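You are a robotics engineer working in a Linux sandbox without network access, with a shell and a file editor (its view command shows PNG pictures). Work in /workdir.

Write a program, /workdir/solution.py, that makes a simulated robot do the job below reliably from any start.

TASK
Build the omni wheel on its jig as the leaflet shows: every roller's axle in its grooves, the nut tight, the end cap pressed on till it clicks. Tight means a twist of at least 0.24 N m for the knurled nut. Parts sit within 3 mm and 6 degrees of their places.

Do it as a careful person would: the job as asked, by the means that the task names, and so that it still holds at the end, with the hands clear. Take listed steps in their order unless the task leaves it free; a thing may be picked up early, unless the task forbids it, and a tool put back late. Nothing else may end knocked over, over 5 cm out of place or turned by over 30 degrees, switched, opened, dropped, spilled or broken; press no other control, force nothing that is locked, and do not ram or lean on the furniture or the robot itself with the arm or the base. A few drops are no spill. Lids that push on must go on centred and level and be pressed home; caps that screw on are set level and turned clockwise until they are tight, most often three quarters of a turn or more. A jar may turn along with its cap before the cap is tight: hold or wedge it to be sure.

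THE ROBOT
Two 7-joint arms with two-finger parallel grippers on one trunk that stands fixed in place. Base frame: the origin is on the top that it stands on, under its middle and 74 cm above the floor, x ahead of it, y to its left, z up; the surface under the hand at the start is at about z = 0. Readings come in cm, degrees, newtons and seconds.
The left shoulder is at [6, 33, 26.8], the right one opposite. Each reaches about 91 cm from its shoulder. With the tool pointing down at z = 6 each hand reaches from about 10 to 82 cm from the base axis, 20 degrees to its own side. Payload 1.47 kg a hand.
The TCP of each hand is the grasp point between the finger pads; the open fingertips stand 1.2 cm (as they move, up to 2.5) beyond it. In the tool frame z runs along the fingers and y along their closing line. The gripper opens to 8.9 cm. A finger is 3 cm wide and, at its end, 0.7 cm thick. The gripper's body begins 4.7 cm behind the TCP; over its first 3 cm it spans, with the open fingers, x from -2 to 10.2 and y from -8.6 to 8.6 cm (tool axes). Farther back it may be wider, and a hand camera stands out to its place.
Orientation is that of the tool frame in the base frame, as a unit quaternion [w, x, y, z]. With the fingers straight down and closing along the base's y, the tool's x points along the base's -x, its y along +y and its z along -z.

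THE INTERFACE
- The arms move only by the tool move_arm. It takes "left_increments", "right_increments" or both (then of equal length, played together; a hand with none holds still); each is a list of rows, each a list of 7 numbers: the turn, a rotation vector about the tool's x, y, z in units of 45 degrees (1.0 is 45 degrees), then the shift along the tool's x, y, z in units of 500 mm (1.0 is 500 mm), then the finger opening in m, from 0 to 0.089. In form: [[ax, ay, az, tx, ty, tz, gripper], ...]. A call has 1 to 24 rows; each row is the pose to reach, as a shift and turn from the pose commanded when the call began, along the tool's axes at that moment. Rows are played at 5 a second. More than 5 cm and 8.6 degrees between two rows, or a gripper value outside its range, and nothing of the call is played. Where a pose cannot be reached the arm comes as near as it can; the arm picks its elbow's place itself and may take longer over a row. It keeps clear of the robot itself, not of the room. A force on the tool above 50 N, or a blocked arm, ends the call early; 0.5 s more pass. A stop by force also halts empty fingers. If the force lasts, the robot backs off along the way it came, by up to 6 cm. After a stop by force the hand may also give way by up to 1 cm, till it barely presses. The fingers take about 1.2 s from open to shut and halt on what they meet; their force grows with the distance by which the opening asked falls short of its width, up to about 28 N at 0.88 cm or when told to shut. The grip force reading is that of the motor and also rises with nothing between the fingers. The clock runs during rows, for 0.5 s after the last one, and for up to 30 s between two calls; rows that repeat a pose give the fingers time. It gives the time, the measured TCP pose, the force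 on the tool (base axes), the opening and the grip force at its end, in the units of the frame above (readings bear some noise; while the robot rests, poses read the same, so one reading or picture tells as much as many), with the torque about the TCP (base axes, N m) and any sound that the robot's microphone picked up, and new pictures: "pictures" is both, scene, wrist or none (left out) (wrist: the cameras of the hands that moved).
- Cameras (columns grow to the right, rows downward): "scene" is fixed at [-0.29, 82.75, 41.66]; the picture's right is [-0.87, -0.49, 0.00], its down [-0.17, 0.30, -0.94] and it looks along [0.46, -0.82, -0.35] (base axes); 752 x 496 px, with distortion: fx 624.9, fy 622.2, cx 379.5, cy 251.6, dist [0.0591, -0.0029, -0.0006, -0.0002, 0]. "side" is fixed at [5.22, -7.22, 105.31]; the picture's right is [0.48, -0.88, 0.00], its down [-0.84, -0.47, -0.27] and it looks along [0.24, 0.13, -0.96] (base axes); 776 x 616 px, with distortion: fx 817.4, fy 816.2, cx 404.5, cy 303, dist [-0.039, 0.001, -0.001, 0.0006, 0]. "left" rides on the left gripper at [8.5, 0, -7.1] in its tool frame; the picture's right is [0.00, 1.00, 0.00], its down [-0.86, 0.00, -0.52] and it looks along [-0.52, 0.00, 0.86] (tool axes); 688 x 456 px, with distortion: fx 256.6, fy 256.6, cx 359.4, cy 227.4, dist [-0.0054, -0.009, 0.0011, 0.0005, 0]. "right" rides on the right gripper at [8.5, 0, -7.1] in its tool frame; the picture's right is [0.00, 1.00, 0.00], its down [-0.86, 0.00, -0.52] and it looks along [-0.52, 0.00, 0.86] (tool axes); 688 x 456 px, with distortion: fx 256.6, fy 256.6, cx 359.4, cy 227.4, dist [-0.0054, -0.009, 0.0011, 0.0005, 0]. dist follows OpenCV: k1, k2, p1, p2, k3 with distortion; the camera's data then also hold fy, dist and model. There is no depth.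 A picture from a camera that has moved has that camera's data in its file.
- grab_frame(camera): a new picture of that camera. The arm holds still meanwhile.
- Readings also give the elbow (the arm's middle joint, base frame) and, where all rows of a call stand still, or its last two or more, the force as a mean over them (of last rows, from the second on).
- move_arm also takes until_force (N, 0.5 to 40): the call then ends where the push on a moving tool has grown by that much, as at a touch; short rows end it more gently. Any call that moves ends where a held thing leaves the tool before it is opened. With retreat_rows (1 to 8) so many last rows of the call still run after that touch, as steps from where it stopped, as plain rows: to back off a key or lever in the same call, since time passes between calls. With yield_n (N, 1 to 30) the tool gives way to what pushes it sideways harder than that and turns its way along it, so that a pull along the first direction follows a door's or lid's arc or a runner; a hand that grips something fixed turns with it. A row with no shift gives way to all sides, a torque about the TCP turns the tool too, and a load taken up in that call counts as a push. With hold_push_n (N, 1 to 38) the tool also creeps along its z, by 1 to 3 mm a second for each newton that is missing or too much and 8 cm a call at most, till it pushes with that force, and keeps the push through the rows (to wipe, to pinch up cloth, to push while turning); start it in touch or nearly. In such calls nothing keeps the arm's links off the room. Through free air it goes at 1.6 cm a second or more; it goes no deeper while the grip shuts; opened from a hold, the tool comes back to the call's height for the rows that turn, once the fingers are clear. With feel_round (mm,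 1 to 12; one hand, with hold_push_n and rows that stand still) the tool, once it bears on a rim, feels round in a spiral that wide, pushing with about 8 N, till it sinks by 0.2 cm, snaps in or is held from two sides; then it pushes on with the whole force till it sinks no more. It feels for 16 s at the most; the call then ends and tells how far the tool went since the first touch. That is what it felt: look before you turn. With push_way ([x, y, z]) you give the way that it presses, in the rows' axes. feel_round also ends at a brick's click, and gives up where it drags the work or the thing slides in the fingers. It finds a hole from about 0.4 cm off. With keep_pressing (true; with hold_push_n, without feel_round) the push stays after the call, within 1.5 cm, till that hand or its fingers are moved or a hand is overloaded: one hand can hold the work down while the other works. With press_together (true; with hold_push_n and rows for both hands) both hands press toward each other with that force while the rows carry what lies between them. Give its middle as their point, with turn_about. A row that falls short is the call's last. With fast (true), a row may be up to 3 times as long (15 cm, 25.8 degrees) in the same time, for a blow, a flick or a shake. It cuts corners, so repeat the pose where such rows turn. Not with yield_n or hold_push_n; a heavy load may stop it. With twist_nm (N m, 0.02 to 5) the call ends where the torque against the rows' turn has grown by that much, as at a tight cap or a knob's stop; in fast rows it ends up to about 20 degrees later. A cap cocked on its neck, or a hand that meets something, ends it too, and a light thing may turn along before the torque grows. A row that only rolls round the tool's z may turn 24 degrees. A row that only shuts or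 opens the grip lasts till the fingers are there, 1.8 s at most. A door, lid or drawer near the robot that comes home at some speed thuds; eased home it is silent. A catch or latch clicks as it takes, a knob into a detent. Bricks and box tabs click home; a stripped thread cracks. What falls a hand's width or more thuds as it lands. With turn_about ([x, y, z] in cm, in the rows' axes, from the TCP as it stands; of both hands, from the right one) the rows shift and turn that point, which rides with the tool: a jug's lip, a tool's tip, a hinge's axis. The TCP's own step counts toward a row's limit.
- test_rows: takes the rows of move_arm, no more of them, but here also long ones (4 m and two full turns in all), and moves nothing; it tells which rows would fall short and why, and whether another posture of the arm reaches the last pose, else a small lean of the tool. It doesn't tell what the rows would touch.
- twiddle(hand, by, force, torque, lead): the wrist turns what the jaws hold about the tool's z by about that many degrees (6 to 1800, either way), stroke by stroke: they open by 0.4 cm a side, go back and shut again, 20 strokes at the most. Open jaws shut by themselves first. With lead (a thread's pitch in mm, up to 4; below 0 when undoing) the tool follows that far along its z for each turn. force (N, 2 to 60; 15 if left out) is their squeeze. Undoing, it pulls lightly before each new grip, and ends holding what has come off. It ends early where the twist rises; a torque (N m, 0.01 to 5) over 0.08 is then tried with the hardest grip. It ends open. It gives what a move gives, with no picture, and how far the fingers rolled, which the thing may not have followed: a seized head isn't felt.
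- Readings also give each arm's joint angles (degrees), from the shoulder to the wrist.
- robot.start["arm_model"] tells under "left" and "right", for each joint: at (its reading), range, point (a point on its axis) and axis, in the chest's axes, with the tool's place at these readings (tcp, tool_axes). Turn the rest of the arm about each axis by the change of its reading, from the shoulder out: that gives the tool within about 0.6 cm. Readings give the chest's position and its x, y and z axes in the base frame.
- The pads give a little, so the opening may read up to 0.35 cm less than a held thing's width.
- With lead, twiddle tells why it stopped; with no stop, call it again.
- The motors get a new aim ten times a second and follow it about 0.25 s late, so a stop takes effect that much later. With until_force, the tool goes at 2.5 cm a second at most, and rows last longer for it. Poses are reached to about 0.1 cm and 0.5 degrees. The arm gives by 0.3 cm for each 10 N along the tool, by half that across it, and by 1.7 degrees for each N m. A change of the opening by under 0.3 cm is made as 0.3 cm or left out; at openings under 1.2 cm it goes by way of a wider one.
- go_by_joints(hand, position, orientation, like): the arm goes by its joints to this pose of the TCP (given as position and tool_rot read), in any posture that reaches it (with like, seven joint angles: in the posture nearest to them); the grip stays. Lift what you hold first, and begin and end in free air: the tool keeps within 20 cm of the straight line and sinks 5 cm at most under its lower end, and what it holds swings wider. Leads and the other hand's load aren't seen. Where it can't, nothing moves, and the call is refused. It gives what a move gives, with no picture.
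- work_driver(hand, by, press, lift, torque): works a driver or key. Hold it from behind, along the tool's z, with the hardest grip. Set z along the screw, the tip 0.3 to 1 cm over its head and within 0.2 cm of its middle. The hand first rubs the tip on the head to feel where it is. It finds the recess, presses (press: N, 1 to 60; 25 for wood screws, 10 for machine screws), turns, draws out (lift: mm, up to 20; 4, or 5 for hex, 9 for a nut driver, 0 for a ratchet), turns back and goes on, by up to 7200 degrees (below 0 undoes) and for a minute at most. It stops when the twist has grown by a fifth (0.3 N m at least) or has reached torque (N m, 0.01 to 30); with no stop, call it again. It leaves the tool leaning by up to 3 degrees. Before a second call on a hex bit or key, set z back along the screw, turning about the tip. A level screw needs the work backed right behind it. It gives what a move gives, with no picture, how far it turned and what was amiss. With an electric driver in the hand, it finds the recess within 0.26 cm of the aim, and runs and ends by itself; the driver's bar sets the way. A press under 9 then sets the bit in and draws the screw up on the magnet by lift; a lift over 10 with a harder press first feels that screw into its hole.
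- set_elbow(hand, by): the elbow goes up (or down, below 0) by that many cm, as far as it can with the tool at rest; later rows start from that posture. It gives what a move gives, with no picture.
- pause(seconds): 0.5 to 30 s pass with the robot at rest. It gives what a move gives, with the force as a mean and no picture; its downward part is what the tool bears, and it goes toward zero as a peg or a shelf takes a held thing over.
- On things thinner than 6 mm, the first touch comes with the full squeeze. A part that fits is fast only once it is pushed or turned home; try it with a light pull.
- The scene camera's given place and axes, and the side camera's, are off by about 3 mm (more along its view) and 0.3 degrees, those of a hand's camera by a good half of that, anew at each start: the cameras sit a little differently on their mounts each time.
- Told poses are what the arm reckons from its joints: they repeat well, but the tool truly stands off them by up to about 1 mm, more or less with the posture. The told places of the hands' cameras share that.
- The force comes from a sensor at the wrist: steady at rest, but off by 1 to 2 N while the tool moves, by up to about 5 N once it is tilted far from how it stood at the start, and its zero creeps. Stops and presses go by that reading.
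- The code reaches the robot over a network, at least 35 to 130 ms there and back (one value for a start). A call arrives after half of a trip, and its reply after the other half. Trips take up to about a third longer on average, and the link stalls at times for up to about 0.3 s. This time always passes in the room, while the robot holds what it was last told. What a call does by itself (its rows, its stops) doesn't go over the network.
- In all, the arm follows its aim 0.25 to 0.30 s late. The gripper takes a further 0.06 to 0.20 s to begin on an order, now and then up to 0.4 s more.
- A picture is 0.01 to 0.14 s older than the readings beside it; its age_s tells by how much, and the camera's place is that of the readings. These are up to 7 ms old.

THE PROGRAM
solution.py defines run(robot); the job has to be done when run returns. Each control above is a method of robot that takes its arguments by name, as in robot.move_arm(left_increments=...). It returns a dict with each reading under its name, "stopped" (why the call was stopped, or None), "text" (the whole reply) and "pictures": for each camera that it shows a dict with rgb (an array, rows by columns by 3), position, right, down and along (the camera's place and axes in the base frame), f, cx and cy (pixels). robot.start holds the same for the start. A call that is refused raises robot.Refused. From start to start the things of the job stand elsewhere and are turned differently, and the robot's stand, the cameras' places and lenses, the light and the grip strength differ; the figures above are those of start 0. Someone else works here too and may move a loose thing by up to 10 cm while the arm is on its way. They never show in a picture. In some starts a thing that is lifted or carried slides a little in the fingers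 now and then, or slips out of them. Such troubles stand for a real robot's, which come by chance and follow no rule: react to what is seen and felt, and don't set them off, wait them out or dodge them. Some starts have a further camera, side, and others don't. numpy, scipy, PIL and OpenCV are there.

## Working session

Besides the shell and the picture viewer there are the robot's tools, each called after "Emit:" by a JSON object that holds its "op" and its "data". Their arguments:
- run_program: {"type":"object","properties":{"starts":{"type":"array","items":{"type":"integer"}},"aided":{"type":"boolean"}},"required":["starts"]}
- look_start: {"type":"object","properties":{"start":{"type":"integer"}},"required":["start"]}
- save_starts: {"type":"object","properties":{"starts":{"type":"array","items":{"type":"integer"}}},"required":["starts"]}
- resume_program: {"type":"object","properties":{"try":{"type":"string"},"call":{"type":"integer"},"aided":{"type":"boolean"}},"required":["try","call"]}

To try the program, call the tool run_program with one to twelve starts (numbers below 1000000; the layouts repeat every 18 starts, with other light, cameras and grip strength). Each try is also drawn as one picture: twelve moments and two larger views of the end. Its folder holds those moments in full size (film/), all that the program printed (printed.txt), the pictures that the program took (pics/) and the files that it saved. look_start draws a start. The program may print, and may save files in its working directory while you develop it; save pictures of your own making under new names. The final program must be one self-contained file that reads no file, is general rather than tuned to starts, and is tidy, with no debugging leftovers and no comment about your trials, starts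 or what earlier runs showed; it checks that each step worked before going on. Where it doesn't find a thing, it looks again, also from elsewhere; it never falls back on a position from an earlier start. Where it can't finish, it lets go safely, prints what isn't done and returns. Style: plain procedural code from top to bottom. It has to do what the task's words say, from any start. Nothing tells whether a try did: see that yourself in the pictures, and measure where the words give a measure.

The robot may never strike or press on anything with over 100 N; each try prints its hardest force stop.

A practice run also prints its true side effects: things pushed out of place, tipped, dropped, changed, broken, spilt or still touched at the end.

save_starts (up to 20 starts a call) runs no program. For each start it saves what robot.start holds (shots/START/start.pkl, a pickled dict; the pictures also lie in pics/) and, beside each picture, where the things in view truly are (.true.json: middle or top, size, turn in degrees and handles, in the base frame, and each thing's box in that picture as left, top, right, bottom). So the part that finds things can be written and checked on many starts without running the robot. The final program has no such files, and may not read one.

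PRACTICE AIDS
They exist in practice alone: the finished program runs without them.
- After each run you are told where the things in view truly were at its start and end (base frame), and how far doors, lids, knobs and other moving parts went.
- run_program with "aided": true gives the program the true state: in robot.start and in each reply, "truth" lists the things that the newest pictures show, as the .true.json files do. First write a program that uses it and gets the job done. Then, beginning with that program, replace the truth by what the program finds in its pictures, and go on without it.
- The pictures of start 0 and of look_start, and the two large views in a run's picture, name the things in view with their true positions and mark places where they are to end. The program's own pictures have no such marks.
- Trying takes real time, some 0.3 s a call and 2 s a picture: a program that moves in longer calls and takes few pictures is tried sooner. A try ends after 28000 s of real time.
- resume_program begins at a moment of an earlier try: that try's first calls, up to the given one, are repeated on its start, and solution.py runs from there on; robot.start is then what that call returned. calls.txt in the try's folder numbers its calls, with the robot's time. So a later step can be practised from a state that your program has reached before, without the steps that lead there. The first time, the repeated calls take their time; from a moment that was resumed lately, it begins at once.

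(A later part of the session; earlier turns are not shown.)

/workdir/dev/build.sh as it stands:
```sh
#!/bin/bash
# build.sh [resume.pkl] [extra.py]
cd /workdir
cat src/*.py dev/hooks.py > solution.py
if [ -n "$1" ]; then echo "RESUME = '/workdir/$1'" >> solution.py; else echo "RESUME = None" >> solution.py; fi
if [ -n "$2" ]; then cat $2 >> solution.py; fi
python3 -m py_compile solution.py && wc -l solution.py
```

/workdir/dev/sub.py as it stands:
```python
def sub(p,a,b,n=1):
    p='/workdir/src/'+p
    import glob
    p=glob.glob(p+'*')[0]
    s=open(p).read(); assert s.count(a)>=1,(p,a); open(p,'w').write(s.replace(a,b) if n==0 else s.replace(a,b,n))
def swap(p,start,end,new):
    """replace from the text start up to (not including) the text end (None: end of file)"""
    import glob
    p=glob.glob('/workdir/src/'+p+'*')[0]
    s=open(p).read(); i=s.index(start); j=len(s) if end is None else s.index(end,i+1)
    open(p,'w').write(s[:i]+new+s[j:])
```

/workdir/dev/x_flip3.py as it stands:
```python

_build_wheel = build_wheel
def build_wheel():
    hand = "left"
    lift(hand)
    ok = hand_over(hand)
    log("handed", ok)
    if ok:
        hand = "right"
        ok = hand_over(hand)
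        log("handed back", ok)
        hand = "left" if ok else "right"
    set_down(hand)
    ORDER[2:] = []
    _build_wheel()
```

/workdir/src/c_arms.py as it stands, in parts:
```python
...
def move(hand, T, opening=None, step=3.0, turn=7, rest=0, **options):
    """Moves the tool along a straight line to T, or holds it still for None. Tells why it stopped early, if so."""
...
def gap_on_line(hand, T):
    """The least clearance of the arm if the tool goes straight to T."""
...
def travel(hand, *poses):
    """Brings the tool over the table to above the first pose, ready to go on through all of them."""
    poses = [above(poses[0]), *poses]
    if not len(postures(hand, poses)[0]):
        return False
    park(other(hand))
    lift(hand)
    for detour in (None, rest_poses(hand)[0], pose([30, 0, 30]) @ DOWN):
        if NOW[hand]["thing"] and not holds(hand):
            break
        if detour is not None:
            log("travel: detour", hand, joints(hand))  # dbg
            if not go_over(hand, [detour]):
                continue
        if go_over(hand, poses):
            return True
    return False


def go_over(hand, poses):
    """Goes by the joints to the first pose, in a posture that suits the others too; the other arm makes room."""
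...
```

```bash
cd /workdir && cat dev/lib.py | head -60; cat src/g_pick.py
```

```text
import pickle,glob,sys,time,os
for f in sorted(glob.glob('/workdir/src/*.py')): exec(open(f).read())
np.set_printoptions(precision=2,suppress=True,linewidth=200)
NAMES={'drive hub':'hub','clamp washer':'washer','knurled nut':'nut','end cap':'cap','roller holder':'tray','washer rest':'rest'}
def truth_thing(t):
    k=NAMES.get(t['name'],t['name']);c=np.array(t['centre'],float)
    if k=='roller': return {'kind':k,'pose':pose(c,t['yaw']+90),'tilt':t.get('tilt')}
    c[2]=1.0 if k=='washer' else 0
    return {'kind':k,'pose':pose(c,t['yaw'])}
def load_survey(f):
    d=pickle.load(open(f,'rb'))
    NOW.update(reply=d['start'],left={'opening':8.9,'offset':np.zeros(3)},right={'opening':8.9,'offset':np.zeros(3)});load_arms(d['start']);load_cameras(d['start'])
    views=[];truth={}
    for v in d['views']:
        NOW['reply']=v['reply'];views.append(make_view(v['hand'],v['pic']))
        for t in v['truth']: truth[(t['name'],tuple(t['centre']))]=truth_thing(t)
    return views,list(truth.values())
SURVEYS=sorted(glob.glob('/workdir/runs/00[678]_*/survey.pkl'))
def show(view,gam=.7): return np.ascontiguousarray((255*(view['lens']['rgb'][...,::-1]/255.)**gam).astype(np.uint8))
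def sheet(ims,cols,name='a'):
    ims=list(ims)
    while len(ims)%cols: ims.append(ims[0]*0)
    cv2.imwrite(f'/workdir/pics/{name}.png',np.vstack([np.hstack(ims[k:k+cols]) for k in range(0,len(ims),cols)]))

def log(*a): print(*a)
def describe(t):
    T = t["pose"]
    return "(%.2f %.2f %.2f y%.1f t%.1f)" % (*T[:3, 3], yaw_of(T), math.degrees(math.asin(np.clip(T[2, 0], -1, 1))) if t["kind"] == "roller" else math.degrees(math.acos(np.clip(T[2, 2], -1, 1))))
def versus(t): return ""
def draw(*a): pass
def checkpoint(*a): pass
def load_state(f):
    d=pickle.load(open(f if f.startswith('/') else '/workdir/runs/'+f,'rb')); s=d.get('state',d)
    NOW.update(s["NOW"]); ARM.update(s["ARM"]); MOUNT.update(s["MOUNT"]); ROOM.update(s["ROOM"]); THINGS[:] = s["THINGS"]; NOW['reply']=s['reply']
    views=[]
    for v in d.get('views',[]):
        image = cv2.GaussianBlur(v['lens']["rgb"].astype(np.float32) / 255, (0, 0), 0.7)
        views.append({**v,'image':packed(image),'gradients':[packed(g) for g in gradients(image)],'colours':{k:packed(c) for k,c in colour_maps(v['hand'],image).items()}})
    return views,d.get('things'),d.get('truth')
if 'find_in' not in globals():
  def find_in(kind,views,wide):
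    middle, top = built()[0]["pose"][:2, 3], max(skin(thing)[:, 2].max() for thing in built())
    areas = [(*TABLE, [0, 1.0]), (middle - 8, middle + 8, [*np.arange(0.8, top, 0.9)])]
    return any(accept(detect(kind, views, *area, fallen=True)) for area in areas)
# ---------------------------------------------------------------- picking up

# Width between the fingers, height of the grip on the part, how far the fingertips go beyond it, and turns.
GRIPS = {
    "hub": (2.17, 4.3, 1.5, range(0, 360, 90)),
    "inner spider": (4.84, 1.27, 0.75, range(0, 360, 90)),
    "middle spider": (4.84, 2.54, 1.0, range(45, 360, 90)),
    "outer spider": (4.84, 0.5, 0.3, range(45, 360, 90)),
    "roller": (2.75, 0, 0.65, (0, 180)),
    "washer": (3.8, 0.2, 0.5, range(0, 360, 15)),
    "nut": (3.46, 0.7, 0.45, range(15, 360, 30)),
    "cap": (2.2, 0.7, 0.35, range(0, 360, 15)),
}
AXLE = 6.0    # a roller that is hemmed in can be taken by the ends of its axle
HOVER = 5.5
REGRIP = 40   # cost of having to put a part down and take it anew


def obstacles(place, things):
    """Points on the room and on things around a place, thinned out with their distance."""
    grid = place * [1, 1, 0] + np.mgrid[-15:15:0.6, -15:15:0.6, 0.3:20:0.6].reshape(3, -1).T
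    points = np.vstack([grid[abs(room_distance(grid) + 0.1) < 0.4]] + [skin(thing) for thing in things])
    points = points[norm(points[:, :2] - place[:2], axis=1) < np.minimum(16, 6.5 + 1.6 * points[:, 2])]
    cell = np.where(norm(points - place, axis=1) < 5.5, 0.2, 0.5)[:, None]
    return points[np.unique((points // cell + 512) @ [1 << 20, 1 << 10, 1], return_index=True)[1]]


def gripper_gap(T, opening, points):
    """The least gap between the points and the gripper on its way along its own axis to T."""
    low, high = gripper_boxes(opening)
    x, y, z = put(inv(T), points).T.astype(np.float32)
    near = (x > -6) & (x < 11.5) & (abs(y) < 9.5) & (z < np.where((abs(x) < 3) & (abs(y) < opening / 2 + 3), 4, -1))
    x, y, z = x[near, None], y[near, None], z[near, None]
    outside = np.array([np.maximum(x - high[:, 0], low[:, 0] - x),
                        np.maximum(y - high[:, 1], low[:, 1] - y), z - high[:, 2]])
    return (norm(np.maximum(outside, 0), axis=0) + np.minimum(outside.max(0), 0)).min(initial=2)


def grip_choices(kind):
    """Grips on a kind of part: cost, whether it only serves to shift it, width, turn, leans and place on the pads."""
    closed, _, beyond, yaws = GRIPS[kind]
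    leaning = [(pitch, shift) for pitch in (-15, 15, -30, 30, -45, 45) for shift in (0, math.copysign(0.9, pitch))]
    choices = [(closed, yaw, pitch, 0, shift, beyond) for yaw in yaws for pitch, shift in [(0, 0)] + leaning]
    if kind == "washer":  # it may hang aslant on the pin of its rest
        choices += [(closed, yaw, pitch, 0, shift, 0.15) for yaw in yaws for pitch, shift in leaning]
    if kind in LYING:
        choices += [(closed, yaw, side * pitch, 0, side * shift, min(beyond, 0.7)) for yaw in yaws for side in (1, -1)
                    for pitch, shift in [(55, 0), (62, 0), (70, 0)] + [(132, -0.9)] * (kind != "hub")]
    if "spider" in kind:  # leaning fingers reach the floors of the notches with one corner
        choices = [(closed, yaw, 0, 0, 0, beyond) for yaw in yaws] + [
            (3.98, yaw, 28 * side, 0, 1.2 * side, 0.27) for yaw in yaws for side in (1, -1)]
    if kind == "roller":
        leaning += [(0, 0), (0, -0.8), (0, 0.8)]
        choices = [(closed, yaw, pitch, roll, shift, depth) for yaw in yaws for pitch, shift in leaning
                   for roll in (0, -12, 12, -24, 24, -36, 36) for depth in (beyond, 0.3)]
        choices += [(closed, yaw, pitch, roll, shift, depth) for yaw in yaws for pitch in (0, -15, 15)
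                    for roll in (0, -12, 12) for shift in (0, -1.25, 1.25) for depth in (0.3, 0, -0.3)]
        choices += [(AXLE, yaw, pitch, 0, shift, 0.6) for yaw in (90, -90) for pitch, shift in leaning]
    for across, yaw, pitch, roll, shift, depth in set(choices):
        poor = across != closed or pitch != 0 or abs(shift) > 1 or depth < 0.2
        shallow = (beyond - depth) * (kind in ("roller", "washer"))
        cost = 0.3 * abs(pitch) + 0.4 * abs(roll) + 15 * abs(shift) + 60 * shallow
        yield cost + REGRIP * poor + 15 * (across == AXLE), poor, across, yaw, pitch, roll, shift, depth


def grasps(thing, choice, points):
    """The tool pose for a choice of grip, with each opening at which the fingers get there clear of the points."""
    kind, (cost, poor, closed, yaw, pitch, roll, shift, depth) = thing["kind"], choice
    lying_hub = kind == "hub" and toppled(thing)
    height = 2.7 if lying_hub else GRIPS[kind][1]
    T = thing["pose"] @ pose([0, 0, height], yaw, pitch, roll) @ DOWN @ pose([shift, 0, depth - fingertip(closed)])
    tips = put(T, np.c_[oblong(1.5, closed / 2 + 0.9), np.full(4, fingertip(closed))])
    short = max(0, 0.12 - tips[:, 2].min()) / -T[2, 2]
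    if T[2, 2] > -0.65 or depth - short < {"washer": 0.05, "roller": min(0.25, depth)}.get(kind, 0.15):
        return
    T, cost = backed(T, short), cost + 60 * short + 60 * abs(T[2, 1]) * toppled(thing)
    for play in [1.9] if lying_hub else [1.6, 0.8]:
        gap = gripper_gap(T, closed + play, points)
        gap = min(gap, gripper_gap(T, closed, points) + 0.1) if gap > 0.03 else gap
        if gap > 0.03:
            yield {"cost": cost + 6 * (play < 1) + 150 * max(0, 0.6 - gap) ** 2,
                   "tool": T, "closed": closed, "opening": closed + play, "poor": poor}
        if gap > 0.5 or gap < -0.45:
            break


def backed(T, distance):
    return T @ pose([0, 0, -distance])


def plain_grip(kind, yaw):
    """The tool's pose on a part for a grip straight from above."""
    closed, height, beyond, _ = GRIPS[kind]
    return pose([0, 0, height], yaw) @ DOWN @ pose([0, 0, beyond - fingertip(closed)])


def ignore_roll(thing):
    """A part on its side rolls into line with the fingers as they shut, so only the way of its axis counts."""
    kind, roller = thing["kind"], thing["kind"] == "roller"
    x, y, z = thing["pose"][:3, 0 if roller else 2]
    if roller or (kind in LYING and on_side(thing)):
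        heading, rise = np.degrees([math.atan2(y, x), math.atan2(z, math.hypot(x, y))])
        thing["pose"] = pose(thing["pose"][:3, 3], heading, 90 * (not roller) - rise) @ pose(yaw=-GRIPS[kind][3][0])


def plan_grasp(thing, things, handicap):
    """The best grip on a thing that lies among others and the hand for it, given a further cost for each hand."""
    best, place = {"cost": 400, "hand": None, "thing": thing}, thing["pose"][:3, 3]
    ignore_roll(thing)
    handicap = {hand: handicap.get(hand, 0) + norm(place[:2] - ARM[hand]["point"][0, :2]) / 8 for hand in HANDS}
    points = obstacles(place, [t for t in things if t is not thing])
    for choice in sorted(grip_choices(thing["kind"])):
        if choice[0] + min(handicap.values()) > best["cost"]:
            break
        for way, hand in itertools.product(grasps(thing, choice, points), HANDS):
            T, cost = way["tool"], way["cost"] + handicap[hand]
            for step in [step_between(T, tried) for side, tried in TRIED if side == hand]:
                cost += 20 * (norm(step) < 3) + 8 * (norm(step[:3]) < 2)
            if cost < best["cost"]:
                cost += postures(hand, [above(backed(T, HOVER)), backed(T, HOVER), T])[1].min(initial=1000)
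            if cost < best["cost"]:
                best.update(way, cost=cost, hand=hand)
    log("plan", thing["kind"], describe(thing), "cost %.0f" % best["cost"], best["hand"], best["hand"] and (step_between(thing["pose"], best["tool"] @ DOWN, thing["pose"][:3, :3])[:3].round(1), Rotation.from_matrix((inv(thing["pose"]) @ best["tool"] @ DOWN)[:3, :3]).as_euler("ZYX", degrees=True).round(), round(best["opening"], 2), "POOR" * best["poor"]))  # dbg
    return best


def clear_to_go(hand, T):
    """Whether the arm can go straight on to T with the gripper clear of everything."""
    q, ok = reach(hand, joints(hand)[None], T, 10)
    points, way = obstacles(T[:3, 3], THINGS), [nudged(T, s * step_between(T, tool(hand))) for s in (0, 0.3, 0.6)]
    return (ok[0] and posture_cost(hand, q)[0] < 100 and clear_of_other(hand, q, joints(other(hand)))
            and all(gripper_gap(place, NOW[hand]["opening"], points) > 1 for place in way))


def side_look(hand):
    """A look from a little to one side; the hand comes back."""
    here, views = aimed(hand), []
    for x, y in ((-5, 5), (-5, -5), (-7, 0), (0, 6), (0, -6)):
        if not views and clear_to_go(hand, here @ pose([x, y, -1.5])):
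            views = [] if move(hand, here @ pose([x, y, -1.5])) else [look(hand)]
            move(hand, here)
    return views


def forget(thing):
    THINGS[:] = [t for t in THINGS if t is not thing]


def find_again(thing, views=()):
    """Looks for a thing that isn't where it was: close by in the given views, then all over the table."""
    log("LOST", thing["kind"], describe(thing))  # dbg
    forget(thing)
    place = thing["pose"][:2, 3]
    if not (views and accept(detect(thing["kind"], views, place - 5, place + 5, [0, 1.0], fallen=True))):
        search(thing["kind"], place[1])


def holds(hand):
    return bool(NOW[hand]["thing"]) and abs(width(hand) - NOW[hand]["closed"] + 0.1) < 0.4


def let_go(hand):
    """Opens the fingers a little and draws the hand back."""
    grip(hand, min(8.9, max(width(hand), NOW[hand]["closed"]) + 0.6))
    NOW[hand]["thing"] = None
    move(hand, backed(aimed(hand), 2), step=0.5)
    move(hand, raised(aimed(hand), 4))


def check_load(hand):
    """Whether the hand still has its part; if not, looks for the part, first below the hand."""
    thing = NOW[hand]["thing"]
    if holds(hand):
        return True
    print(f"The {thing['kind']} has slipped out of the fingers; looking for it.")
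    thing["pose"], NOW[hand]["thing"], NOW["dropped by"] = tool(hand), None, hand
    find_again(thing)
    return False


def pick(plan):
    """Looks at a thing closely and grips it. Tells whether the hand has it."""
    thing, hand, T, closed = plan["thing"], plan["hand"], plan["tool"], plan["closed"]
    before, grasp = thing["pose"], inv(thing["pose"]) @ T
    if not travel(hand, backed(T, HOVER), T) or move(hand, backed(T, HOVER), plan["opening"]):
        TRIED.extend([(hand, T)] * 4)
        return False
    was = describe(thing)  # dbg
    for twice in [False] * (thing["kind"] not in ("roller", "hub") and not toppled(thing)) + [True]:
        thing["pose"], views = before, (side_look(hand) if twice else []) + [look(hand)]
        merit = refine(thing, views)
        if merit > 0.7:
            break
    if thing["kind"] in ("nut", "cap") and (merit < 0.75 or thing["pose"][2, 3] > 0.1):
        merit = find_way_up(thing, views, merit)
    log("pick", was, "->", describe(thing), "merit %.2f" % merit, versus(thing))  # dbg
    draw("pick", [thing], views)  # dbg
    if merit < SURE:
        find_again(thing, views)
        return False
    ignore_roll(thing)
    T, change = thing["pose"] @ grasp, step_between(before, thing["pose"])
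    gap = gripper_gap(T, plan["opening"], obstacles(before[:3, 3], [t for t in THINGS if t is not thing]))
    if norm(change[:3]) > 0.6 or norm(change[3:5]) > 8 or abs(change[5]) > 16 or gap < -0.05:
        log("NOTE plan anew", change, round(gap, 2))  # dbg
        return False
    TRIED.append((hand, T))
    if move(hand, backed(T, 2.5)) or (move(hand, T, step=0.3, until_force=5) and norm((tool(hand) - T)[:3, 3]) > 0.3):
        log("NOTE not reached", step_between(T, tool(hand)), forces(hand))  # dbg
        move(hand, backed(aimed(hand), 3), step=1)
        return False
    grip(hand, max(1.25, closed - 1.1))
    log("gripped", forces(hand), NOW["reply"][hand + "_gripper_force"], step_between(T, tool(hand)))  # dbg
    reached = nudged(T, step_between(T, tool(hand), T[:3, :3]) * [1, 0, 1, 0, 1, 0], T[:3, :3])
    NOW[hand].update(thing=thing, held=inv(reached) @ thing["pose"], closed=closed, origin=thing["pose"])
    if not holds(hand):
        log("NOTE bad grip")  # dbg
        let_go(hand)
    return holds(hand)


def lift_out(hand):
    """Lifts the part that has just been gripped. Tells whether the hand still has it."""
    thing = NOW[hand]["thing"]
    move(hand, backed(aimed(hand), 3), step=1)
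    if room_distance(skin(thing) * [1, 1, 0] + [0, 0, 9.7]).min() < 1 and thing["pose"][0, 3] < 20:
        move(hand, nudged(aimed(hand), [4, 0, 1]), step=1)  # out from under the plate on the mast
    lift(hand)
    return check_load(hand)


def check_grip(hand, view):
    """Measures how the part sits in the fingers, where it may have slid, and tells how well the view agrees."""
    thing, axes = NOW[hand]["thing"], view["tool"][:3, :3]
    turns = [0.5, 0.7 if thing["kind"] == "roller" else 2, 1.5]
    sinks = np.arange(0.3, 3.3 if thing["kind"] == "hub" else 1.3, 0.4)
    guesses = [([0, 0, 0], [0.07, 0.05, 0.03, *turns], 0)]
    guesses += [([0, 0, z], [0.04, 0.05, 0.3, *turns], 0.05) for z in sinks]
    guesses += [([x, 0, z, 0, pitch, 0], [0.2, 0.05, 0.2, 0.5, 6, 1.5], 0.09)
                for pitch in (0, -10, 10, -22, 22) for x in (0, -0.6, 0.6) for z in [-0.4, 0, *sinks[1:]]]
    best = {"merit": -1}
    for count, (start, slack, doubt) in enumerate(guesses):
        if count > len(sinks) and best["merit"] > 0.5:
            break
        trial = {**thing, "pose": nudged(view["tool"] @ NOW[hand]["held"], start, axes)}
        fit([[trial]], [view], slack, built(), axes, 0.15)
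        trial["merit"] = agreement(trial, [view], built()) - doubt
        trial["count"] = count  # dbg
        best = max(best, trial, key=lambda t: t["merit"])
    thing["pose"], held = best["pose"], inv(view["tool"]) @ best["pose"]
    log("  grip", step_between(NOW[hand]["held"], held), "merit %.2f" % best["merit"], best["count"], versus(thing))  # dbg
    if best["merit"] > SURE:
        NOW[hand]["held"] = held
    return best["merit"]


def lacks_grooves(hand):
    """Whether the held spider shows a smooth face where its grooves should be: it has fallen upside down."""
    thing, view = NOW[hand]["thing"], look(hand)
    kind, merit = thing["kind"], check_grip(hand, view)
    pairs = visible_edges(thing, view, [])
    x, y = np.sort(abs(put(pose(yaw=GRIPS[kind][3][0]), pairs[0])[:, :2]), 1).T
    rims = (abs(x - 2.85) < 0.25) & (abs(y - SEAT) < 0.3) & (pairs[0, :, 2] > shape(kind)["high"][2] - 0.15)
    draw("grooves", [thing], [view])  # dbg
    if merit < SURE or not rims.any():
        return False
    miss, found = nearest_edges(view, COLOUR[kind], *edges_in_picture(view, thing["pose"], pairs[:, rims])[:2], 2)
    log("  grooves %.2f of %d" % (np.mean(found & (abs(miss) < 1.1)), rims.sum()))  # dbg
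    return np.mean(found & (abs(miss) < 1.1)) < 0.3


def hand_over(giver):
    """Turns the held spider over: the other hand takes it from the far side. Tells whether that hand has it."""
    taker, thing = other(giver), NOW[giver]["thing"]
    closed, _, _, yaws = GRIPS[thing["kind"]]
    held = NOW[giver]["held"] @ pose([0, 0, shape(thing["kind"])["high"][2] - 0.1], yaws[0], roll=180)
    meeting = pose([38, 0, 42], roll=90 if giver == "left" else -90) @ pose(yaw=90)
    crosswise = [G for yaw in yaws for G in [plain_grip(thing["kind"], yaw)] if abs((held @ G)[1, 1]) < 0.8]
    grasp = min(crosswise, key=lambda G: postures(taker, [meeting @ held @ G])[1].min(initial=1000))
    T = meeting @ held @ grasp
    if not (park(taker) and swing_to(giver, backed(meeting, 14)) and swing_to(taker, backed(T, 14))):
        return False
    if not (move(giver, meeting) or move(taker, backed(T, HOVER), closed + 1.6)) and holds(giver):
        seen, view = {**thing, "pose": tool(giver) @ held}, look(taker)
        fit([[seen]], [view], [0.3, 0.3, 0.3, 2, 2, 2])
        log("  hand-over", step_between(tool(giver) @ held, seen["pose"]), "merit %.2f" % agreement(seen, [view]), versus(seen))  # dbg
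        draw("over", [seen], [view])  # dbg
        T = seen["pose"] @ grasp
        if agreement(seen, [view]) > SURE and not move(taker, backed(T, 2.5)):
            move(taker, T, step=0.3, until_force=5)
        log("  there", step_between(T, tool(taker)), forces(taker))  # dbg
        if norm((tool(taker) - T)[:3, 3]) < 0.3:
            grip(taker, closed - 1.1)
            log("  gripped", forces(taker), forces(giver))  # dbg
            NOW[taker].update(thing=thing, held=inv(grasp), closed=closed, origin=NOW[giver]["origin"])
            let_go(giver if holds(taker) else taker)
    for hand in HANDS:
        move(hand, backed(aimed(hand), 10))
    return bool(NOW[taker]["thing"])


def best_turn(hand, thing, held, target, leans, height):
    """Of a held part's poses that look alike at the target, the one that suits the arm and leaves the gripper
    most room when the part is a given height above it: cost, room and turn."""
    if thing["kind"] == "roller":
        roll = math.degrees(math.atan2(-held[2, 1], -held[2, 2]))
        turns = [(abs(lean - leans[0]) / 2, pose(roll=lean) @ pose(yaw=flip) @ pose(roll=roll))
                 for lean in leans for flip in (0, 180)]
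    else:
        turns = [(0, pose(yaw=yaw)) for yaw in range(0, 360, 45 if thing["kind"] in ("washer", "nut", "cap") else 90)]
    options, points = [], obstacles(target[:3, 3], [t for t in THINGS if t is not thing])
    across = AXLE if thing["kind"] == "roller" and abs(held[1, 0]) > 0.7 else GRIPS[thing["kind"]][0]
    for cost, turn in turns:
        T = target @ turn @ inv(held)
        gap = gripper_gap(raised(T, height), across + 0.6, points)
        costs = postures(hand, [above(T), raised(T, 6), T])[1]
        options.append((cost + costs.min(initial=1000) + 100 * max(0, 0.5 - gap) ** 2, gap, turn))
    return min(options, key=lambda option: option[0])


def finished_wheel():
    return {"kind": "wheel", "pose": known("jig")[0]["pose"]}


def free_spots(hand, near):
    """Places on the table with room all round for the held part, best near a point and in reach of both hands."""
    thing = NOW[hand]["thing"]
    spots = np.mgrid[14:54:1.0, -44:44:1.0, 8:9].reshape(3, -1).T
    points = np.vstack([skin(t)[::7, :2] for t in [*THINGS, finished_wheel()] if t is not thing])
    room = np.minimum(cKDTree(points).query(spots[:, :2])[0], room_distance(spots) - 4)
    room -= 6.2 if "spider" in thing["kind"] else 3.2
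    cost = 15 * np.maximum(0, 2 - room) ** 2 + 1000 * (room < 0.3) + norm(spots[:, :2] - near, axis=1) / 4
    from_wheel = norm(spots[:, :2] - finished_wheel()["pose"][:2, 3], axis=1)
    cost += 3 * np.maximum(0, (19 if thing["pose"][2, 2] < -0.7 else 14.5) - from_wheel) ** 2
    for side in HANDS:
        far = norm(spots[:, :2] - ARM[side]["point"][0, :2], axis=1)
        cost += ((far < 28) | (far > 62)) * (1000 if side == hand else REGRIP)
    found = []
    for spot in spots[np.argsort(cost)[:(cost < 1000).sum()]] * [1, 1, 0]:
        if len(found) < 14 and all(norm(spot - earlier) > 4 for earlier in found):
            found.append(spot)
    return [spot + [0, 0, 1.39 * (thing["kind"] == "roller")] for spot in found]


def stance(hand):
    """The held part's pose in the tool frame. For one that was gripped lying, a pose that leans less from the tool
    and stands on the lowest point of part and fingers: let go like that, the part rocks onto its foot."""
    held, kind = NOW[hand]["held"], NOW[hand]["thing"]["kind"]
    lean = math.degrees(math.atan2(held[0, 2], -held[2, 2]))
    if kind not in LYING or abs(lean) < 48:
        return held
    frame = nudged(held, [0, 0, 0, 0, lean - math.copysign(42, lean), 0])
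    tips = [[x, 0, fingertip(width(hand)) + 0.1] for x in (-1.6, 1.6)]
    return frame @ pose([0, 0, put(inv(frame), np.vstack([put(held, shape(kind)["skin"]), tips]))[:, 2].min()])


def put_down(hand, target, held):
    T = target @ inv(held)
    if not move(hand, raised(T, 0.6), step=0.4, until_force=5):
        move(hand, raised(T, -0.5), step=0.08, until_force=3)
    log("  set down", step_between(target, tool(hand) @ held), forces(hand))  # dbg
    actual = T @ NOW[hand]["held"]
    lying = actual if actual[2, 2] < 0.5 else target
    NOW[hand]["thing"].update({"pose": lying, "tries": 0, "hard": False, "in the way": False})
    let_go(hand)


def low_way(hand, target):
    """Tool poses that take the gripped part straight to the target, just over what lies between, or None."""
    thing, start = NOW[hand]["thing"], aimed(hand)
    step = step_between(start, target @ inv(NOW[hand]["held"]))
    way = [nudged(start, share * step) for share in np.linspace(0, 1, 2 + int(norm(step[:3])))]
    points = np.vstack([obstacles(T[:3, 3], [t for t in THINGS if t is not thing]) for T in way[::-4] + way[:1]])
    swept = np.vstack([put(T @ inv(start), skin(thing)[:300]) for T in way])
    under = (cKDTree(swept[:, :2]).query(points[:, :2])[0] < 0.8) & (points[:, 2] < 8)
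    least = points[under, 2].max(initial=0) - swept[:, 2].min() + 0.6
    for height in np.arange(max(least, 0.6), 4.5):
        lifted, q = [raised(T, height) for T in way], joints(hand)[None]
        for T in [*lifted, raised(way[-1], height / 2), way[-1]]:
            q, ok = reach(hand, q, T, 5)
            if not (ok[0] and posture_cost(hand, q)[0] < 1000 and clear_of_other(hand, q, joints(other(hand)))):
                return None
            if gripper_gap(T, width(hand) + 0.3, points) < 0.4:
                break
        else:
            return lifted
    return None


def shift_aside(hand):
    """Carries a part that has a poor grip low over the table to a free spot. Tells whether the hand is rid of it."""
    thing = NOW[hand]["thing"]
    for spot in free_spots(hand, thing["pose"][:2, 3]):
        target = pose(spot, yaw_of(thing["pose"]))
        way = low_way(hand, target)
        log("  low way", spot, way and round(way[0][2, 3] - aimed(hand)[2, 3], 1))  # dbg
        if way:
            stopped = move(hand, way[0], step=0.5) or move(hand, way[-1], step=0.5, until_force=6)
            if check_load(hand) and not stopped:
                put_down(hand, target, NOW[hand]["held"])
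            break
    return not holds(hand)


def drag_out(thing):
    """Slides a part that can't be gripped where it lies toward more room, under the fingertips."""
    own = skin(thing)[:400]
    middle = (own.min(0) + own.max(0)) / 2
    points, top = obstacles(middle, [t for t in THINGS if t is not thing]), norm((own - middle)[:, :2], axis=1) < 1.6
    tree, shifts = cKDTree(np.vstack([points, [0, 0, 99]])), circle(4, 16) @ np.eye(2, 3)
    gaps = np.array([[tree.query(own + share * shift)[0].min() for share in (0.25, 0.5, 0.75, 1)] for shift in shifts])
    shift = shifts[np.argmax(np.minimum(gaps, 12).sum(1) * (gaps.min(1) > 0.2))]
    start, heading = [*(middle - shift / 8)[:2], own[top, 2].max()], math.degrees(math.atan2(shift[1], shift[0]))
    log("drag", thing["kind"], describe(thing), shift, "gap %.2f" % gaps.min(1).max())  # dbg
    if gaps.min(1).max() <= 0.2:
        return
    for hand, turn in itertools.product(nearest_first(thing), (90, -90, 0, 180)):
        T = pose(start, heading + turn) @ DOWN @ pose([0, 0, -fingertip(1.25)])
        way = [raised(T, HOVER), T, nudged(T, shift)]
        if (min(gripper_gap(place, 1.25, points) for place in way) > 0.3 and gripper_gap(T, 1.25, own) > -0.3
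                and travel(hand, *way) and not move(hand, raised(T, 2), 1.25, until_force=5)):
            if move(hand, raised(T, -1.5), step=0.1, until_force=3):
                log("  touched", step_between(T, tool(hand)), forces(hand))  # dbg
                move(hand, nudged(aimed(hand), shift), step=0.25, hold_push_n=5)
                log("  dragged", step_between(T, tool(hand)), forces(hand))  # dbg
            move(hand, raised(aimed(hand), HOVER + 2))
            grip(hand, 8.9)
            thing["pose"] = nudged(thing["pose"], shift / 2)
            find_again(thing, [look(hand)] + side_look(hand))
            return


def set_down(hand):
    """Puts the held part down on a free spot of the table, or else back where it came from."""
    thing, state = NOW[hand]["thing"], NOW[hand]
    for place in [pose(spot, yaw) for spot in free_spots(hand, [30, 0]) for yaw in (0, 45)] + [None]:
        held = state["held"] if place is None else stance(hand)
        cost, _, turn = (0, 0, None) if place is None else best_turn(hand, thing, held, place, [0], 0)
        target = state["origin"] if place is None else place @ turn
        log("  spot", target[:3, 3], "cost %.0f" % cost)  # dbg
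        if not holds(hand) or (cost < 60 and travel(hand, target @ inv(held))):
            break
    else:
        target = nudged(state["origin"], [*(tool(hand) - state["origin"])[:2, 3], 0])
    if holds(hand):
        move(hand, raised(target @ inv(held), 4.5), until_force=8)
    if check_load(hand):
        view = look(hand)
        check_grip(hand, view)
        draw("aside", [thing], [view])  # dbg
        put_down(hand, target, state["held"] if place is None else stance(hand))
```

```bash
cd /workdir && grep -c "travel: detour" runs/04[0-9]_*/log.txt runs/03[5-9]_*/log.txt 2>/dev/null | grep -v ":0" | head -40; echo; grep -c "park: no way" runs/04[0-9]_*/log.txt runs/03[5-9]_*/log.txt 2>/dev/null | grep -v ":0" | head; ls runs/04[0-9]_*/log.txt runs/03[5-9]_*/log.txt | wc -l; grep -h "NOTE posture go_by" runs/04[0-9]_*/log.txt runs/03[5-9]_*/log.txt | cut -c1-220 | head -20
```

```text
runs/040_start212/log.txt:2
runs/040_start218/log.txt:6
runs/042_start0/log.txt:1
runs/043_start1/log.txt:1
runs/043_start7/log.txt:1
runs/044_start224/log.txt:1
runs/044_start228/log.txt:4
runs/044_start229/log.txt:4
runs/044_start230/log.txt:2
runs/045_start236/log.txt:1
runs/045_start237/log.txt:1
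runs/045_start239/log.txt:8
runs/045_start244/log.txt:4
runs/047_start246/log.txt:40
runs/048_start247/log.txt:56
runs/049_start247/log.txt:56
runs/036_start102/log.txt:12
runs/036_start103/log.txt:2
runs/037_start120/log.txt:4
runs/037_start122/log.txt:2
runs/038_start140/log.txt:2
runs/038_start145/log.txt:4

runs/044_start229/log.txt:1
runs/044_start232/log.txt:1
runs/044_start234/log.txt:1
runs/045_start240/log.txt:1
runs/045_start241/log.txt:1
runs/048_start247/log.txt:1
runs/049_start247/log.txt:2
runs/036_start100/log.txt:1
runs/036_start103/log.txt:1
runs/036_start106/log.txt:1
81
[440 t758 r1047]       NOTE posture go_by_joints right [ -7.2 -67.4  45.4 163.5  19.   61.7  55. ] gap -0.2 asked [  22.  -10.    4.  134.   29.   68. -123.]
[552 t965 r1382]       NOTE posture go_by_joints right [ 29.8 -19.4   3.5 141.2   1.3  58.1 149.8] gap 10.6 asked [ 55. -10.   0. 133.   0.  57. 128.]
[80 t180 r174]       NOTE posture go_by_joints left [  88.   -63.4  -76.   128.8 -145.7  -51.7   -8.3] gap 10.6 asked [  68.  -90.  -60.  156.   15.   45. -163.]
[352 t474 r503]       NOTE posture go_by_joints left [  47.3  -54.1  -43.9  153.3   62.6   62.7 -107.1] gap 10.6 asked [ 76. -91. -60. 159.  10.  34. -69.]
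[175 t414 r535]       NOTE posture go_by_joints left [ -81.7   85.6  143.5  127.7  -47.1  125.8 -117.1] gap 10.2 asked [-50. 103. 158. 123. -50. 152. -91.]
[270 t654 r608]       NOTE posture go_by_joints left [ -81.7   85.6  143.4  127.6  -47.   125.8 -117.1] gap 10.2 asked [-55. 101. 155. 123. -50. 148. -95.]
[468 t825 r866]       NOTE posture go_by_joints right [-21.9 -57.4  49.3 154.6  12.5  78.   98.4] gap 5.1 asked [  25.  -18.    3.  142.   30.   68. -121.]
```

```bash
cd /workdir && grep -A4 -B2 "travel: detour" runs/044_start22[489]/log.txt runs/044_start230/log.txt runs/045_start2{36,37,39,44}/log.txt | grep -v "      aim" | cut -c1-190 | head -150
```

```text
runs/044_start224/log.txt-[373 t654 r1070]       REFUSED go_by_joints it found no way there; nothing moved
runs/044_start224/log.txt-[374 t655 r1071]       REFUSED go_by_joints it found no way there; nothing moved
runs/044_start224/log.txt:[374 t655 r1071] travel: detour left [ 72.3   0.7  10.6 119.1   3.1  76.1 142.9]
runs/044_start224/log.txt-[378 t668 r1089]   grip [-0.08  0.04  0.    0.03 -0.58 -0.49] merit 0.69 0 | true-est [-0.11 -0.04  0.1 ] dyaw 0.2 tilt 53
runs/044_start224/log.txt-[378 t668 r1091]   wheel [0.08 0.07 0.  ] top [0.07 0.07 0.12] | true-est [-0.04 -0.1  -0.03] dyaw -0.5 tilt 0
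runs/044_start224/log.txt-[381 t672 r1097]   grip [ 0.02  0.   -0.    0.   -0.31  0.1 ] merit 0.64 0 | true-est [-0.09 -0.01  0.02] dyaw -0.6 tilt 53
runs/044_start224/log.txt-[381 t672 r1098]   wheel [ 0.    0.01 -0.  ] top [-0.01 -0.   -0.16] | true-est [-0.03 -0.1  -0.03] dyaw -0.3 tilt 0
--
runs/044_start228/log.txt-[145 t297 r588] plan inner spider (19.93 -20.68 0.00 y73.4 t0.0) cost 12 left (array([-0. , -0. ,  2.8]), array([180.,   0.,   0.]), 6.44, '')
runs/044_start228/log.txt-[146 t300 r589] go over: making room left 20 0
runs/044_start228/log.txt:[146 t300 r590] travel: detour left [ 46.8 -17.    4.1 138.6  -0.3  61.2 -39.6]
runs/044_start228/log.txt-[147 t303 r592] go over: making room left 25 0
runs/044_start228/log.txt:[147 t303 r593] travel: detour left [  39.3  -48.5  -27.2  133.9  -19.8   91.2 -159.9]
runs/044_start228/log.txt-[148 t306 r594] go over: making room left 25 0
runs/044_start228/log.txt-[148 t306 r595] checkpoint step2
runs/044_start228/log.txt-[148 t306 r595]   turn in seat left inner spider 0 cost 32 gap -0.06
runs/044_start228/log.txt-[148 t306 r595]   turn in seat right inner spider 0 cost 35 gap -0.06
runs/044_start228/log.txt-[148 t306 r596] plan inner spider (19.93 -20.68 0.00 y73.4 t0.0) cost 46 left (array([-0. , -0. ,  2.8]), array([-90.,   0.,   0.]), 6.44, '')
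runs/044_start228/log.txt-[148 t306 r596] go over: making room left 25 0
runs/044_start228/log.txt:[148 t306 r597] travel: detour left [  55.9  -13.7   -1.8  119.4   -0.3   74.4 -125.7]
runs/044_start228/log.txt-[149 t310 r599] go over: making room left 25 0
runs/044_start228/log.txt:[149 t310 r599] travel: detour left [  39.   -48.5  -26.8  134.1  -19.9   90.9 -160.1]
runs/044_start228/log.txt-[150 t312 r601] go over: making room left 25 0
runs/044_start228/log.txt-[150 t312 r602] checkpoint step2
runs/044_start228/log.txt-[150 t312 r602]   turn in seat left inner spider 0 cost 32 gap -0.06
runs/044_start228/log.txt-[150 t312 r603]   turn in seat right inner spider 0 cost 35 gap -0.06
--
runs/044_start229/log.txt-[96 t213 r532] plan inner spider (5.85 -16.57 0.00 y45.9 t0.0) cost 32 left (array([0. , 0. , 2.8]), array([-90.,   0.,   0.]), 6.44, '')
runs/044_start229/log.txt-[98 t220 r535] go over: making room left 20 0
runs/044_start229/log.txt:[98 t220 r536] travel: detour left [  39.1  -48.5  -27.1  133.9  -19.9   91.1 -159.9]
runs/044_start229/log.txt-[99 t221 r537] go over: making room left 20 0
runs/044_start229/log.txt:[99 t221 r538] travel: detour left [  39.1  -48.5  -27.1  133.9  -19.9   91.1 -159.9]
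runs/044_start229/log.txt-[100 t224 r540] go over: making room left 20 0
runs/044_start229/log.txt-[100 t224 r541] checkpoint step2
runs/044_start229/log.txt-[100 t224 r541]   turn in seat left inner spider 0 cost 32 gap -0.06
runs/044_start229/log.txt-[100 t224 r541]   turn in seat right inner spider 0 cost 35 gap -0.06
runs/044_start229/log.txt-[100 t224 r542] plan inner spider (5.85 -16.57 0.00 y45.9 t0.0) cost 65 left (array([0. , 0. , 2.8]), array([180.,   0.,   0.]), 6.44, '')
runs/044_start229/log.txt-[100 t224 r542] go over: making room left 17 0
runs/044_start229/log.txt:[100 t224 r542] travel: detour left [  55.7  -13.7   -1.7  119.5   -0.3   74.3 -125.7]
runs/044_start229/log.txt-[101 t229 r544] go over: making room left 17 0
runs/044_start229/log.txt:[101 t229 r546] travel: detour left [  39.   -48.1  -27.   133.8  -19.9   91.  -160.1]
runs/044_start229/log.txt-[102 t232 r547] go over: making room left 17 0
runs/044_start229/log.txt-[102 t232 r548] checkpoint step2
runs/044_start229/log.txt-[102 t232 r548]   turn in seat left inner spider 0 cost 32 gap -0.06
runs/044_start229/log.txt-[102 t232 r549]   turn in seat right inner spider 0 cost 35 gap -0.06
--
runs/044_start230/log.txt-[421 t735 r1179] plan outer spider (22.39 -34.57 0.00 y51.2 t0.0) cost 28 left (array([-0. , -0. ,  2.5]), array([135.,   0.,   0.]), 6.44, '')
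runs/044_start230/log.txt-[423 t744 r1185] go over: making room left 25 0
runs/044_start230/log.txt:[423 t744 r1186] travel: detour left [  38.9  -48.5  -27.   134.1  -19.9   91.  -160.3]
runs/044_start230/log.txt-[424 t745 r1187] go over: making room left 25 0
runs/044_start230/log.txt:[424 t745 r1188] travel: detour left [  38.9  -48.5  -27.   134.1  -19.9   91.  -160.3]
runs/044_start230/log.txt-[425 t748 r1190] go over: making room left 23 0
runs/044_start230/log.txt-[425 t748 r1190] checkpoint step12
runs/044_start230/log.txt-[425 t748 r1191]   turn in seat left outer spider 0 cost 13 gap 0.19
--
runs/045_start236/log.txt-[418 t734 r996] plan roller (57.41 -20.86 1.40 y99.6 t-5.5) cost 40 left (array([-0.8,  0.4,  1.8]), array([  0.,   0., -12.]), 4.35, '')
runs/045_start236/log.txt-[420 t738 r999] go over: making room left 0 0
runs/045_start236/log.txt:[420 t738 r999] travel: detour left [-36.8 -46.8   5.5  91.4  24.1  98.6 159.9]
runs/045_start236/log.txt-[427 t749 r1009] pick (57.41 -20.86 1.40 y99.6 t-5.5) -> (57.40 -20.77 1.30 y99.7 t-5.0) merit 0.70 | true-est [-0.   -0.03  0.1 ] dyaw -8.7 tilt 60
runs/045_start236/log.txt-[429 t753 r1012]       move_arm stopped=stopped in row 8 (left hand): the force on the tool changed by as much as was asked; the commanded pose now lies on the row'
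runs/045_start236/log.txt-[429 t753 r1012] NOTE not reached [-0.21  0.01  1.08 -0.14  0.01 -0.04] F [-0.1, -0.2, -0.5] M [0.06, -0.05, 0.0] w 4.37
runs/045_start236/log.txt-[430 t755 r1013] checkpoint step11
--
runs/045_start237/log.txt-[705 t1506 r2443] go over: making room left 1 1
runs/045_start237/log.txt-[706 t1508 r2444]       REFUSED go_by_joints it found no way there; nothing moved
runs/045_start237/log.txt:[706 t1508 r2444] travel: detour left [ 50.3   3.1  16.3 120.6 -25.9  55.5 -83.9]
runs/045_start237/log.txt-[710 t1518 r2458]   grip [-0.03  0.02 -0.02 -0.01  0.76 -0.25] merit 0.78 0 | true-est [-0.04 -0.05  0.07] dyaw 9.8 tilt 27
runs/045_start237/log.txt-[712 t1524 r2465]       move_arm stopped=stopped in row 13 (left hand): the force on the tool changed by as much as was asked; the commanded pose now lies on the ro
runs/045_start237/log.txt-[712 t1524 r2465]   set down [-0.01 -0.03 -0.15  0.17  0.3   0.15] F [-0.4, -1.9, -0.2] M [0.2, 0.01, -0.12] w 2.16
runs/045_start237/log.txt-[715 t1528 r2468] checkpoint step15
--
runs/045_start239/log.txt-[596 t1199 r1779] plan cap (15.65 -17.94 -0.00 y-0.0 t0.0) cost 14 left (array([ 0. , -0. ,  2.9]), array([-150.,    0.,    0.]), 3.8, '')
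runs/045_start239/log.txt-[597 t1213 r1790] go over: making room left 25 0
runs/045_start239/log.txt:[597 t1213 r1790] travel: detour left [  39.1  -48.4  -27.1  133.9  -20.    91.2 -160. ]
runs/045_start239/log.txt-[598 t1215 r1791] go over: making room left 25 0
runs/045_start239/log.txt:[598 t1215 r1792] travel: detour left [  39.1  -48.4  -27.1  133.9  -20.    91.2 -160. ]
runs/045_start239/log.txt-[599 t1218 r1794] go over: making room left 25 0
runs/045_start239/log.txt-[599 t1218 r1794] checkpoint step15
runs/045_start239/log.txt-[599 t1218 r1795]   turn in seat left cap 0 cost 1 gap 0.69
runs/045_start239/log.txt-[599 t1218 r1795]   turn in seat right cap 0 cost 4 gap 0.69
runs/045_start239/log.txt-[599 t1218 r1796] plan cap (15.65 -17.94 -0.00 y-0.0 t0.0) cost 44 left (array([ 0. , -0. ,  2.9]), array([-135.,    0.,    0.]), 3.8, '')
runs/045_start239/log.txt-[599 t1218 r1797] go over: making room left 25 0
runs/045_start239/log.txt:[599 t1218 r1797] travel: detour left [  55.8  -14.    -1.7  119.8   -0.4   74.1 -125.6]
runs/045_start239/log.txt-[600 t1222 r1801] go over: making room left 25 0
runs/045_start239/log.txt:[600 t1222 r1801] travel: detour left [  38.9  -48.4  -27.5  133.9  -19.9   91.  -160.7]
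runs/045_start239/log.txt-[601 t1224 r1802] go over: making room left 25 0
runs/045_start239/log.txt-[601 t1224 r1803] checkpoint step15
runs/045_start239/log.txt-[601 t1224 r1803]   turn in seat left cap 0 cost 1 gap 0.69
runs/045_start239/log.txt-[601 t1224 r1803]   turn in seat right cap 0 cost 4 gap 0.69
--
runs/045_start239/log.txt-[924 t2107 r3423] plan cap (34.07 -7.90 1.51 y-12.4 t171.4) cost 130 left (array([-0.5,  0.9, -1.4]), array([ -60.,   48., -180.]), 3.8, 'POOR')
runs/045_start239/log.txt-[925 t2110 r3424] go over: making room left 0 0
runs/045_start239/log.txt:[925 t2110 r3424] travel: detour left [  28.    23.8    4.2   98.    39.6   86.4 -130.7]
runs/045_start239/log.txt-[926 t2113 r3426] go over: making room left 25 0
runs/045_start239/log.txt:[926 t2113 r3426] travel: detour left [  39.1  -48.6  -27.2  134.   -20.    91.  -160.3]
runs/045_start239/log.txt-[927 t2116 r3428] go over: making room left 25 0
runs/045_start239/log.txt-[927 t2116 r3428] checkpoint step15
runs/045_start239/log.txt-[927 t2116 r3428]   turn in seat left cap 0 cost 1 gap 0.69
--
runs/045_start239/log.txt-[1148 t2623 r4167] plan cap (-3.53 -7.71 0.41 y-1.1 t37.3) cost 79 left (array([-0. , -1.8,  2. ]), array([ 90., -55.,  -0.]), 3.8, 'POOR')
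runs/045_start239/log.txt-[1149 t2632 r4173] go over: making room left 21 0
runs/045_start239/log.txt:[1149 t2632 r4174] travel: detour left [  39.3  -48.4  -27.2  133.8  -20.1   91.1 -160.1]
runs/045_start239/log.txt-[1150 t2634 r4175] go over: making room left 21 0
runs/045_start239/log.txt:[1150 t2634 r4175] travel: detour left [  39.3  -48.4  -27.2  133.8  -20.1   91.1 -160.1]
runs/045_start239/log.txt-[1151 t2636 r4177] go over: making room left 20 0
runs/045_start239/log.txt-[1151 t2636 r4177] checkpoint step15
--
runs/045_start244/log.txt-[908 t1956 r2803] plan roller (8.11 -17.03 1.22 y116.8 t-5.9) cost 16 left (array([ 0. , -0. ,  1.8]), array([180.,   0.,   0.]), 4.35, '')
runs/045_start244/log.txt-[909 t1974 r2813] go over: making room left 20 0
runs/045_start244/log.txt:[909 t1974 r2813] travel: detour left [  39.1  -48.2  -27.1  133.9  -19.9   91.2 -160.1]
runs/045_start244/log.txt-[910 t1976 r2814] go over: making room left 20 0
runs/045_start244/log.txt:[910 t1976 r2814] travel: detour left [  39.1  -48.2  -27.1  133.9  -19.9   91.2 -160.1]
runs/045_start244/log.txt-[911 t1979 r2816] go over: making room left 20 0
runs/045_start244/log.txt-[911 t1979 r2816] checkpoint step3
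runs/045_start244/log.txt-[924 t2002 r2840] detect roller (24.34 5.75 2.01 y38.8 t-3.2) score 1.47 merit 0.76
--
runs/045_start244/log.txt-[1285 t2771 r3686] plan roller (8.11 -17.03 1.22 y116.8 t-5.9) cost 65 left (array([-0. , -0.4,  2. ]), array([180.,   0., -12.]), 4.35, '')
runs/045_start244/log.txt-[1286 t2790 r3695] go over: making room left 8 0
runs/045_start244/log.txt:[1286 t2790 r3696] travel: detour left [  39.3  -48.2  -27.2  133.8  -20.    91.4 -160.2]
runs/045_start244/log.txt-[1287 t2792 r3697] go over: making room left 8 0
runs/045_start244/log.txt:[1287 t2792 r3697] travel: detour left [  39.3  -48.2  -27.2  133.8  -20.    91.3 -160.2]
runs/045_start244/log.txt-[1288 t2794 r3699] go over: making room left 8 0
runs/045_start244/log.txt-[1288 t2794 r3699] checkpoint step3
runs/045_start244/log.txt-[1301 t2820 r3726] detect roller (32.55 5.18 2.03 y78.4 t-5.2) score 1.50 merit 0.73
runs/045_start244/log.txt-[1301 t2820 r3726] detect roller (32.52 5.17 2.12 y77.9 t-5.6) score 1.50 merit 0.69
```

```bash
cd /workdir && python3 - <<'EOF'
exec(open('dev/sub.py').read())
sub('c_', """            if not go_over(hand, [detour]):
                continue
""", """            if not go_over(hand, [detour]) and (gap_on_line(hand, detour) < 1 or move(hand, detour)):
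                continue
""")
EOF
grep -n "gap_on_line(hand, detour)" src/c_arms.py && dev/build.sh runs/048_start247/d139_grooves.pkl dev/x_flip3.py
```

```text
271:            if not go_over(hand, [detour]) and (gap_on_line(hand, detour) < 1 or move(hand, detour)):
2024 solution.py
```

Emit:
{"op": "resume_program", "data": {"try": "048_start247", "call": 139, "aided": true}}

```text
start 247: the program ran to its end; ended at 1002 s after 837 calls; force stops 0; side effects: none; picture: runs/051_start247/film.png
truly, at the start (base frame, cm): drive hub middle [36.6, -0.7, 4.5], turned -62.0 degrees; inner spider middle [5.9, -16.6, 0.8], turned 46.0 degrees; middle spider middle [34.2, -14.2, 1.5], turned -91.0 degrees; outer spider middle [43.4, -31.9, 0.5], turned -126.0 degrees; clamp washer middle [39.1, 17.1, 1.2], turned -74.0 degrees; roller middle [21.0, 26.7, 2.0], turned -88.0 degrees; roller middle [21.2, 22.1, 2.0], turned -88.0 degrees; roller middle [12.2, 7.2, 1.4], turned -101.0 degrees; roller middle [21.5, 12.9, 2.0], turned -88.0 degrees; roller middle [30.9, 28.7, 2.0], turned -93.0 degrees; roller middle [9.0, 18.9, 1.4], turned 137.0 degrees; roller middle [16.0, 2.1, 1.4], turned 91.0 degrees; roller middle [19.2, -12.1, 1.4], turned -87.0 degrees; knurled nut middle [40.2, 29.9, 0.7], turned -126.0 degrees; end cap middle [9.3, -2.9, 0.8], turned -63.0 degrees; washer rest middle [39.1, 17.1, 0.9], turned -74.0 degrees
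truly, at the end (base frame, cm): drive hub middle [24.0, 0.5, 7.3], turned -90.0 degrees; inner spider middle [24.0, 0.5, 4.2], turned -90.0 degrees; middle spider middle [34.2, -14.2, 1.5], turned -91.0 degrees; outer spider middle [43.4, -31.9, 0.5], turned -126.0 degrees; clamp washer middle [39.0, 17.0, 1.2], turned -72.0 degrees; roller middle [21.0, 26.7, 2.0], turned -88.0 degrees; roller middle [21.2, 22.1, 2.0], turned -88.0 degrees; roller middle [12.2, 7.2, 1.4], turned -101.0 degrees; roller middle [21.5, 12.9, 2.0], turned -88.0 degrees; roller middle [29.8, 28.8, 2.0], turned -96.0 degrees; roller middle [9.0, 18.9, 1.4], turned 137.0 degrees; roller middle [37.0, 6.8, 1.4], turned 90.0 degrees; roller middle [19.2, -12.1, 1.4], turned -87.0 degrees; knurled nut middle [40.2, 29.9, 0.7], turned -126.0 degrees; end cap middle [9.3, -2.9, 0.8], turned -63.0 degrees; roller holder middle [29.0, 21.9, 1.1], turned -96.0 degrees
The inner spider has slipped out of the fingers; looking for it.
The inner spider is upside down; turning it over.
The wheel is built.
```

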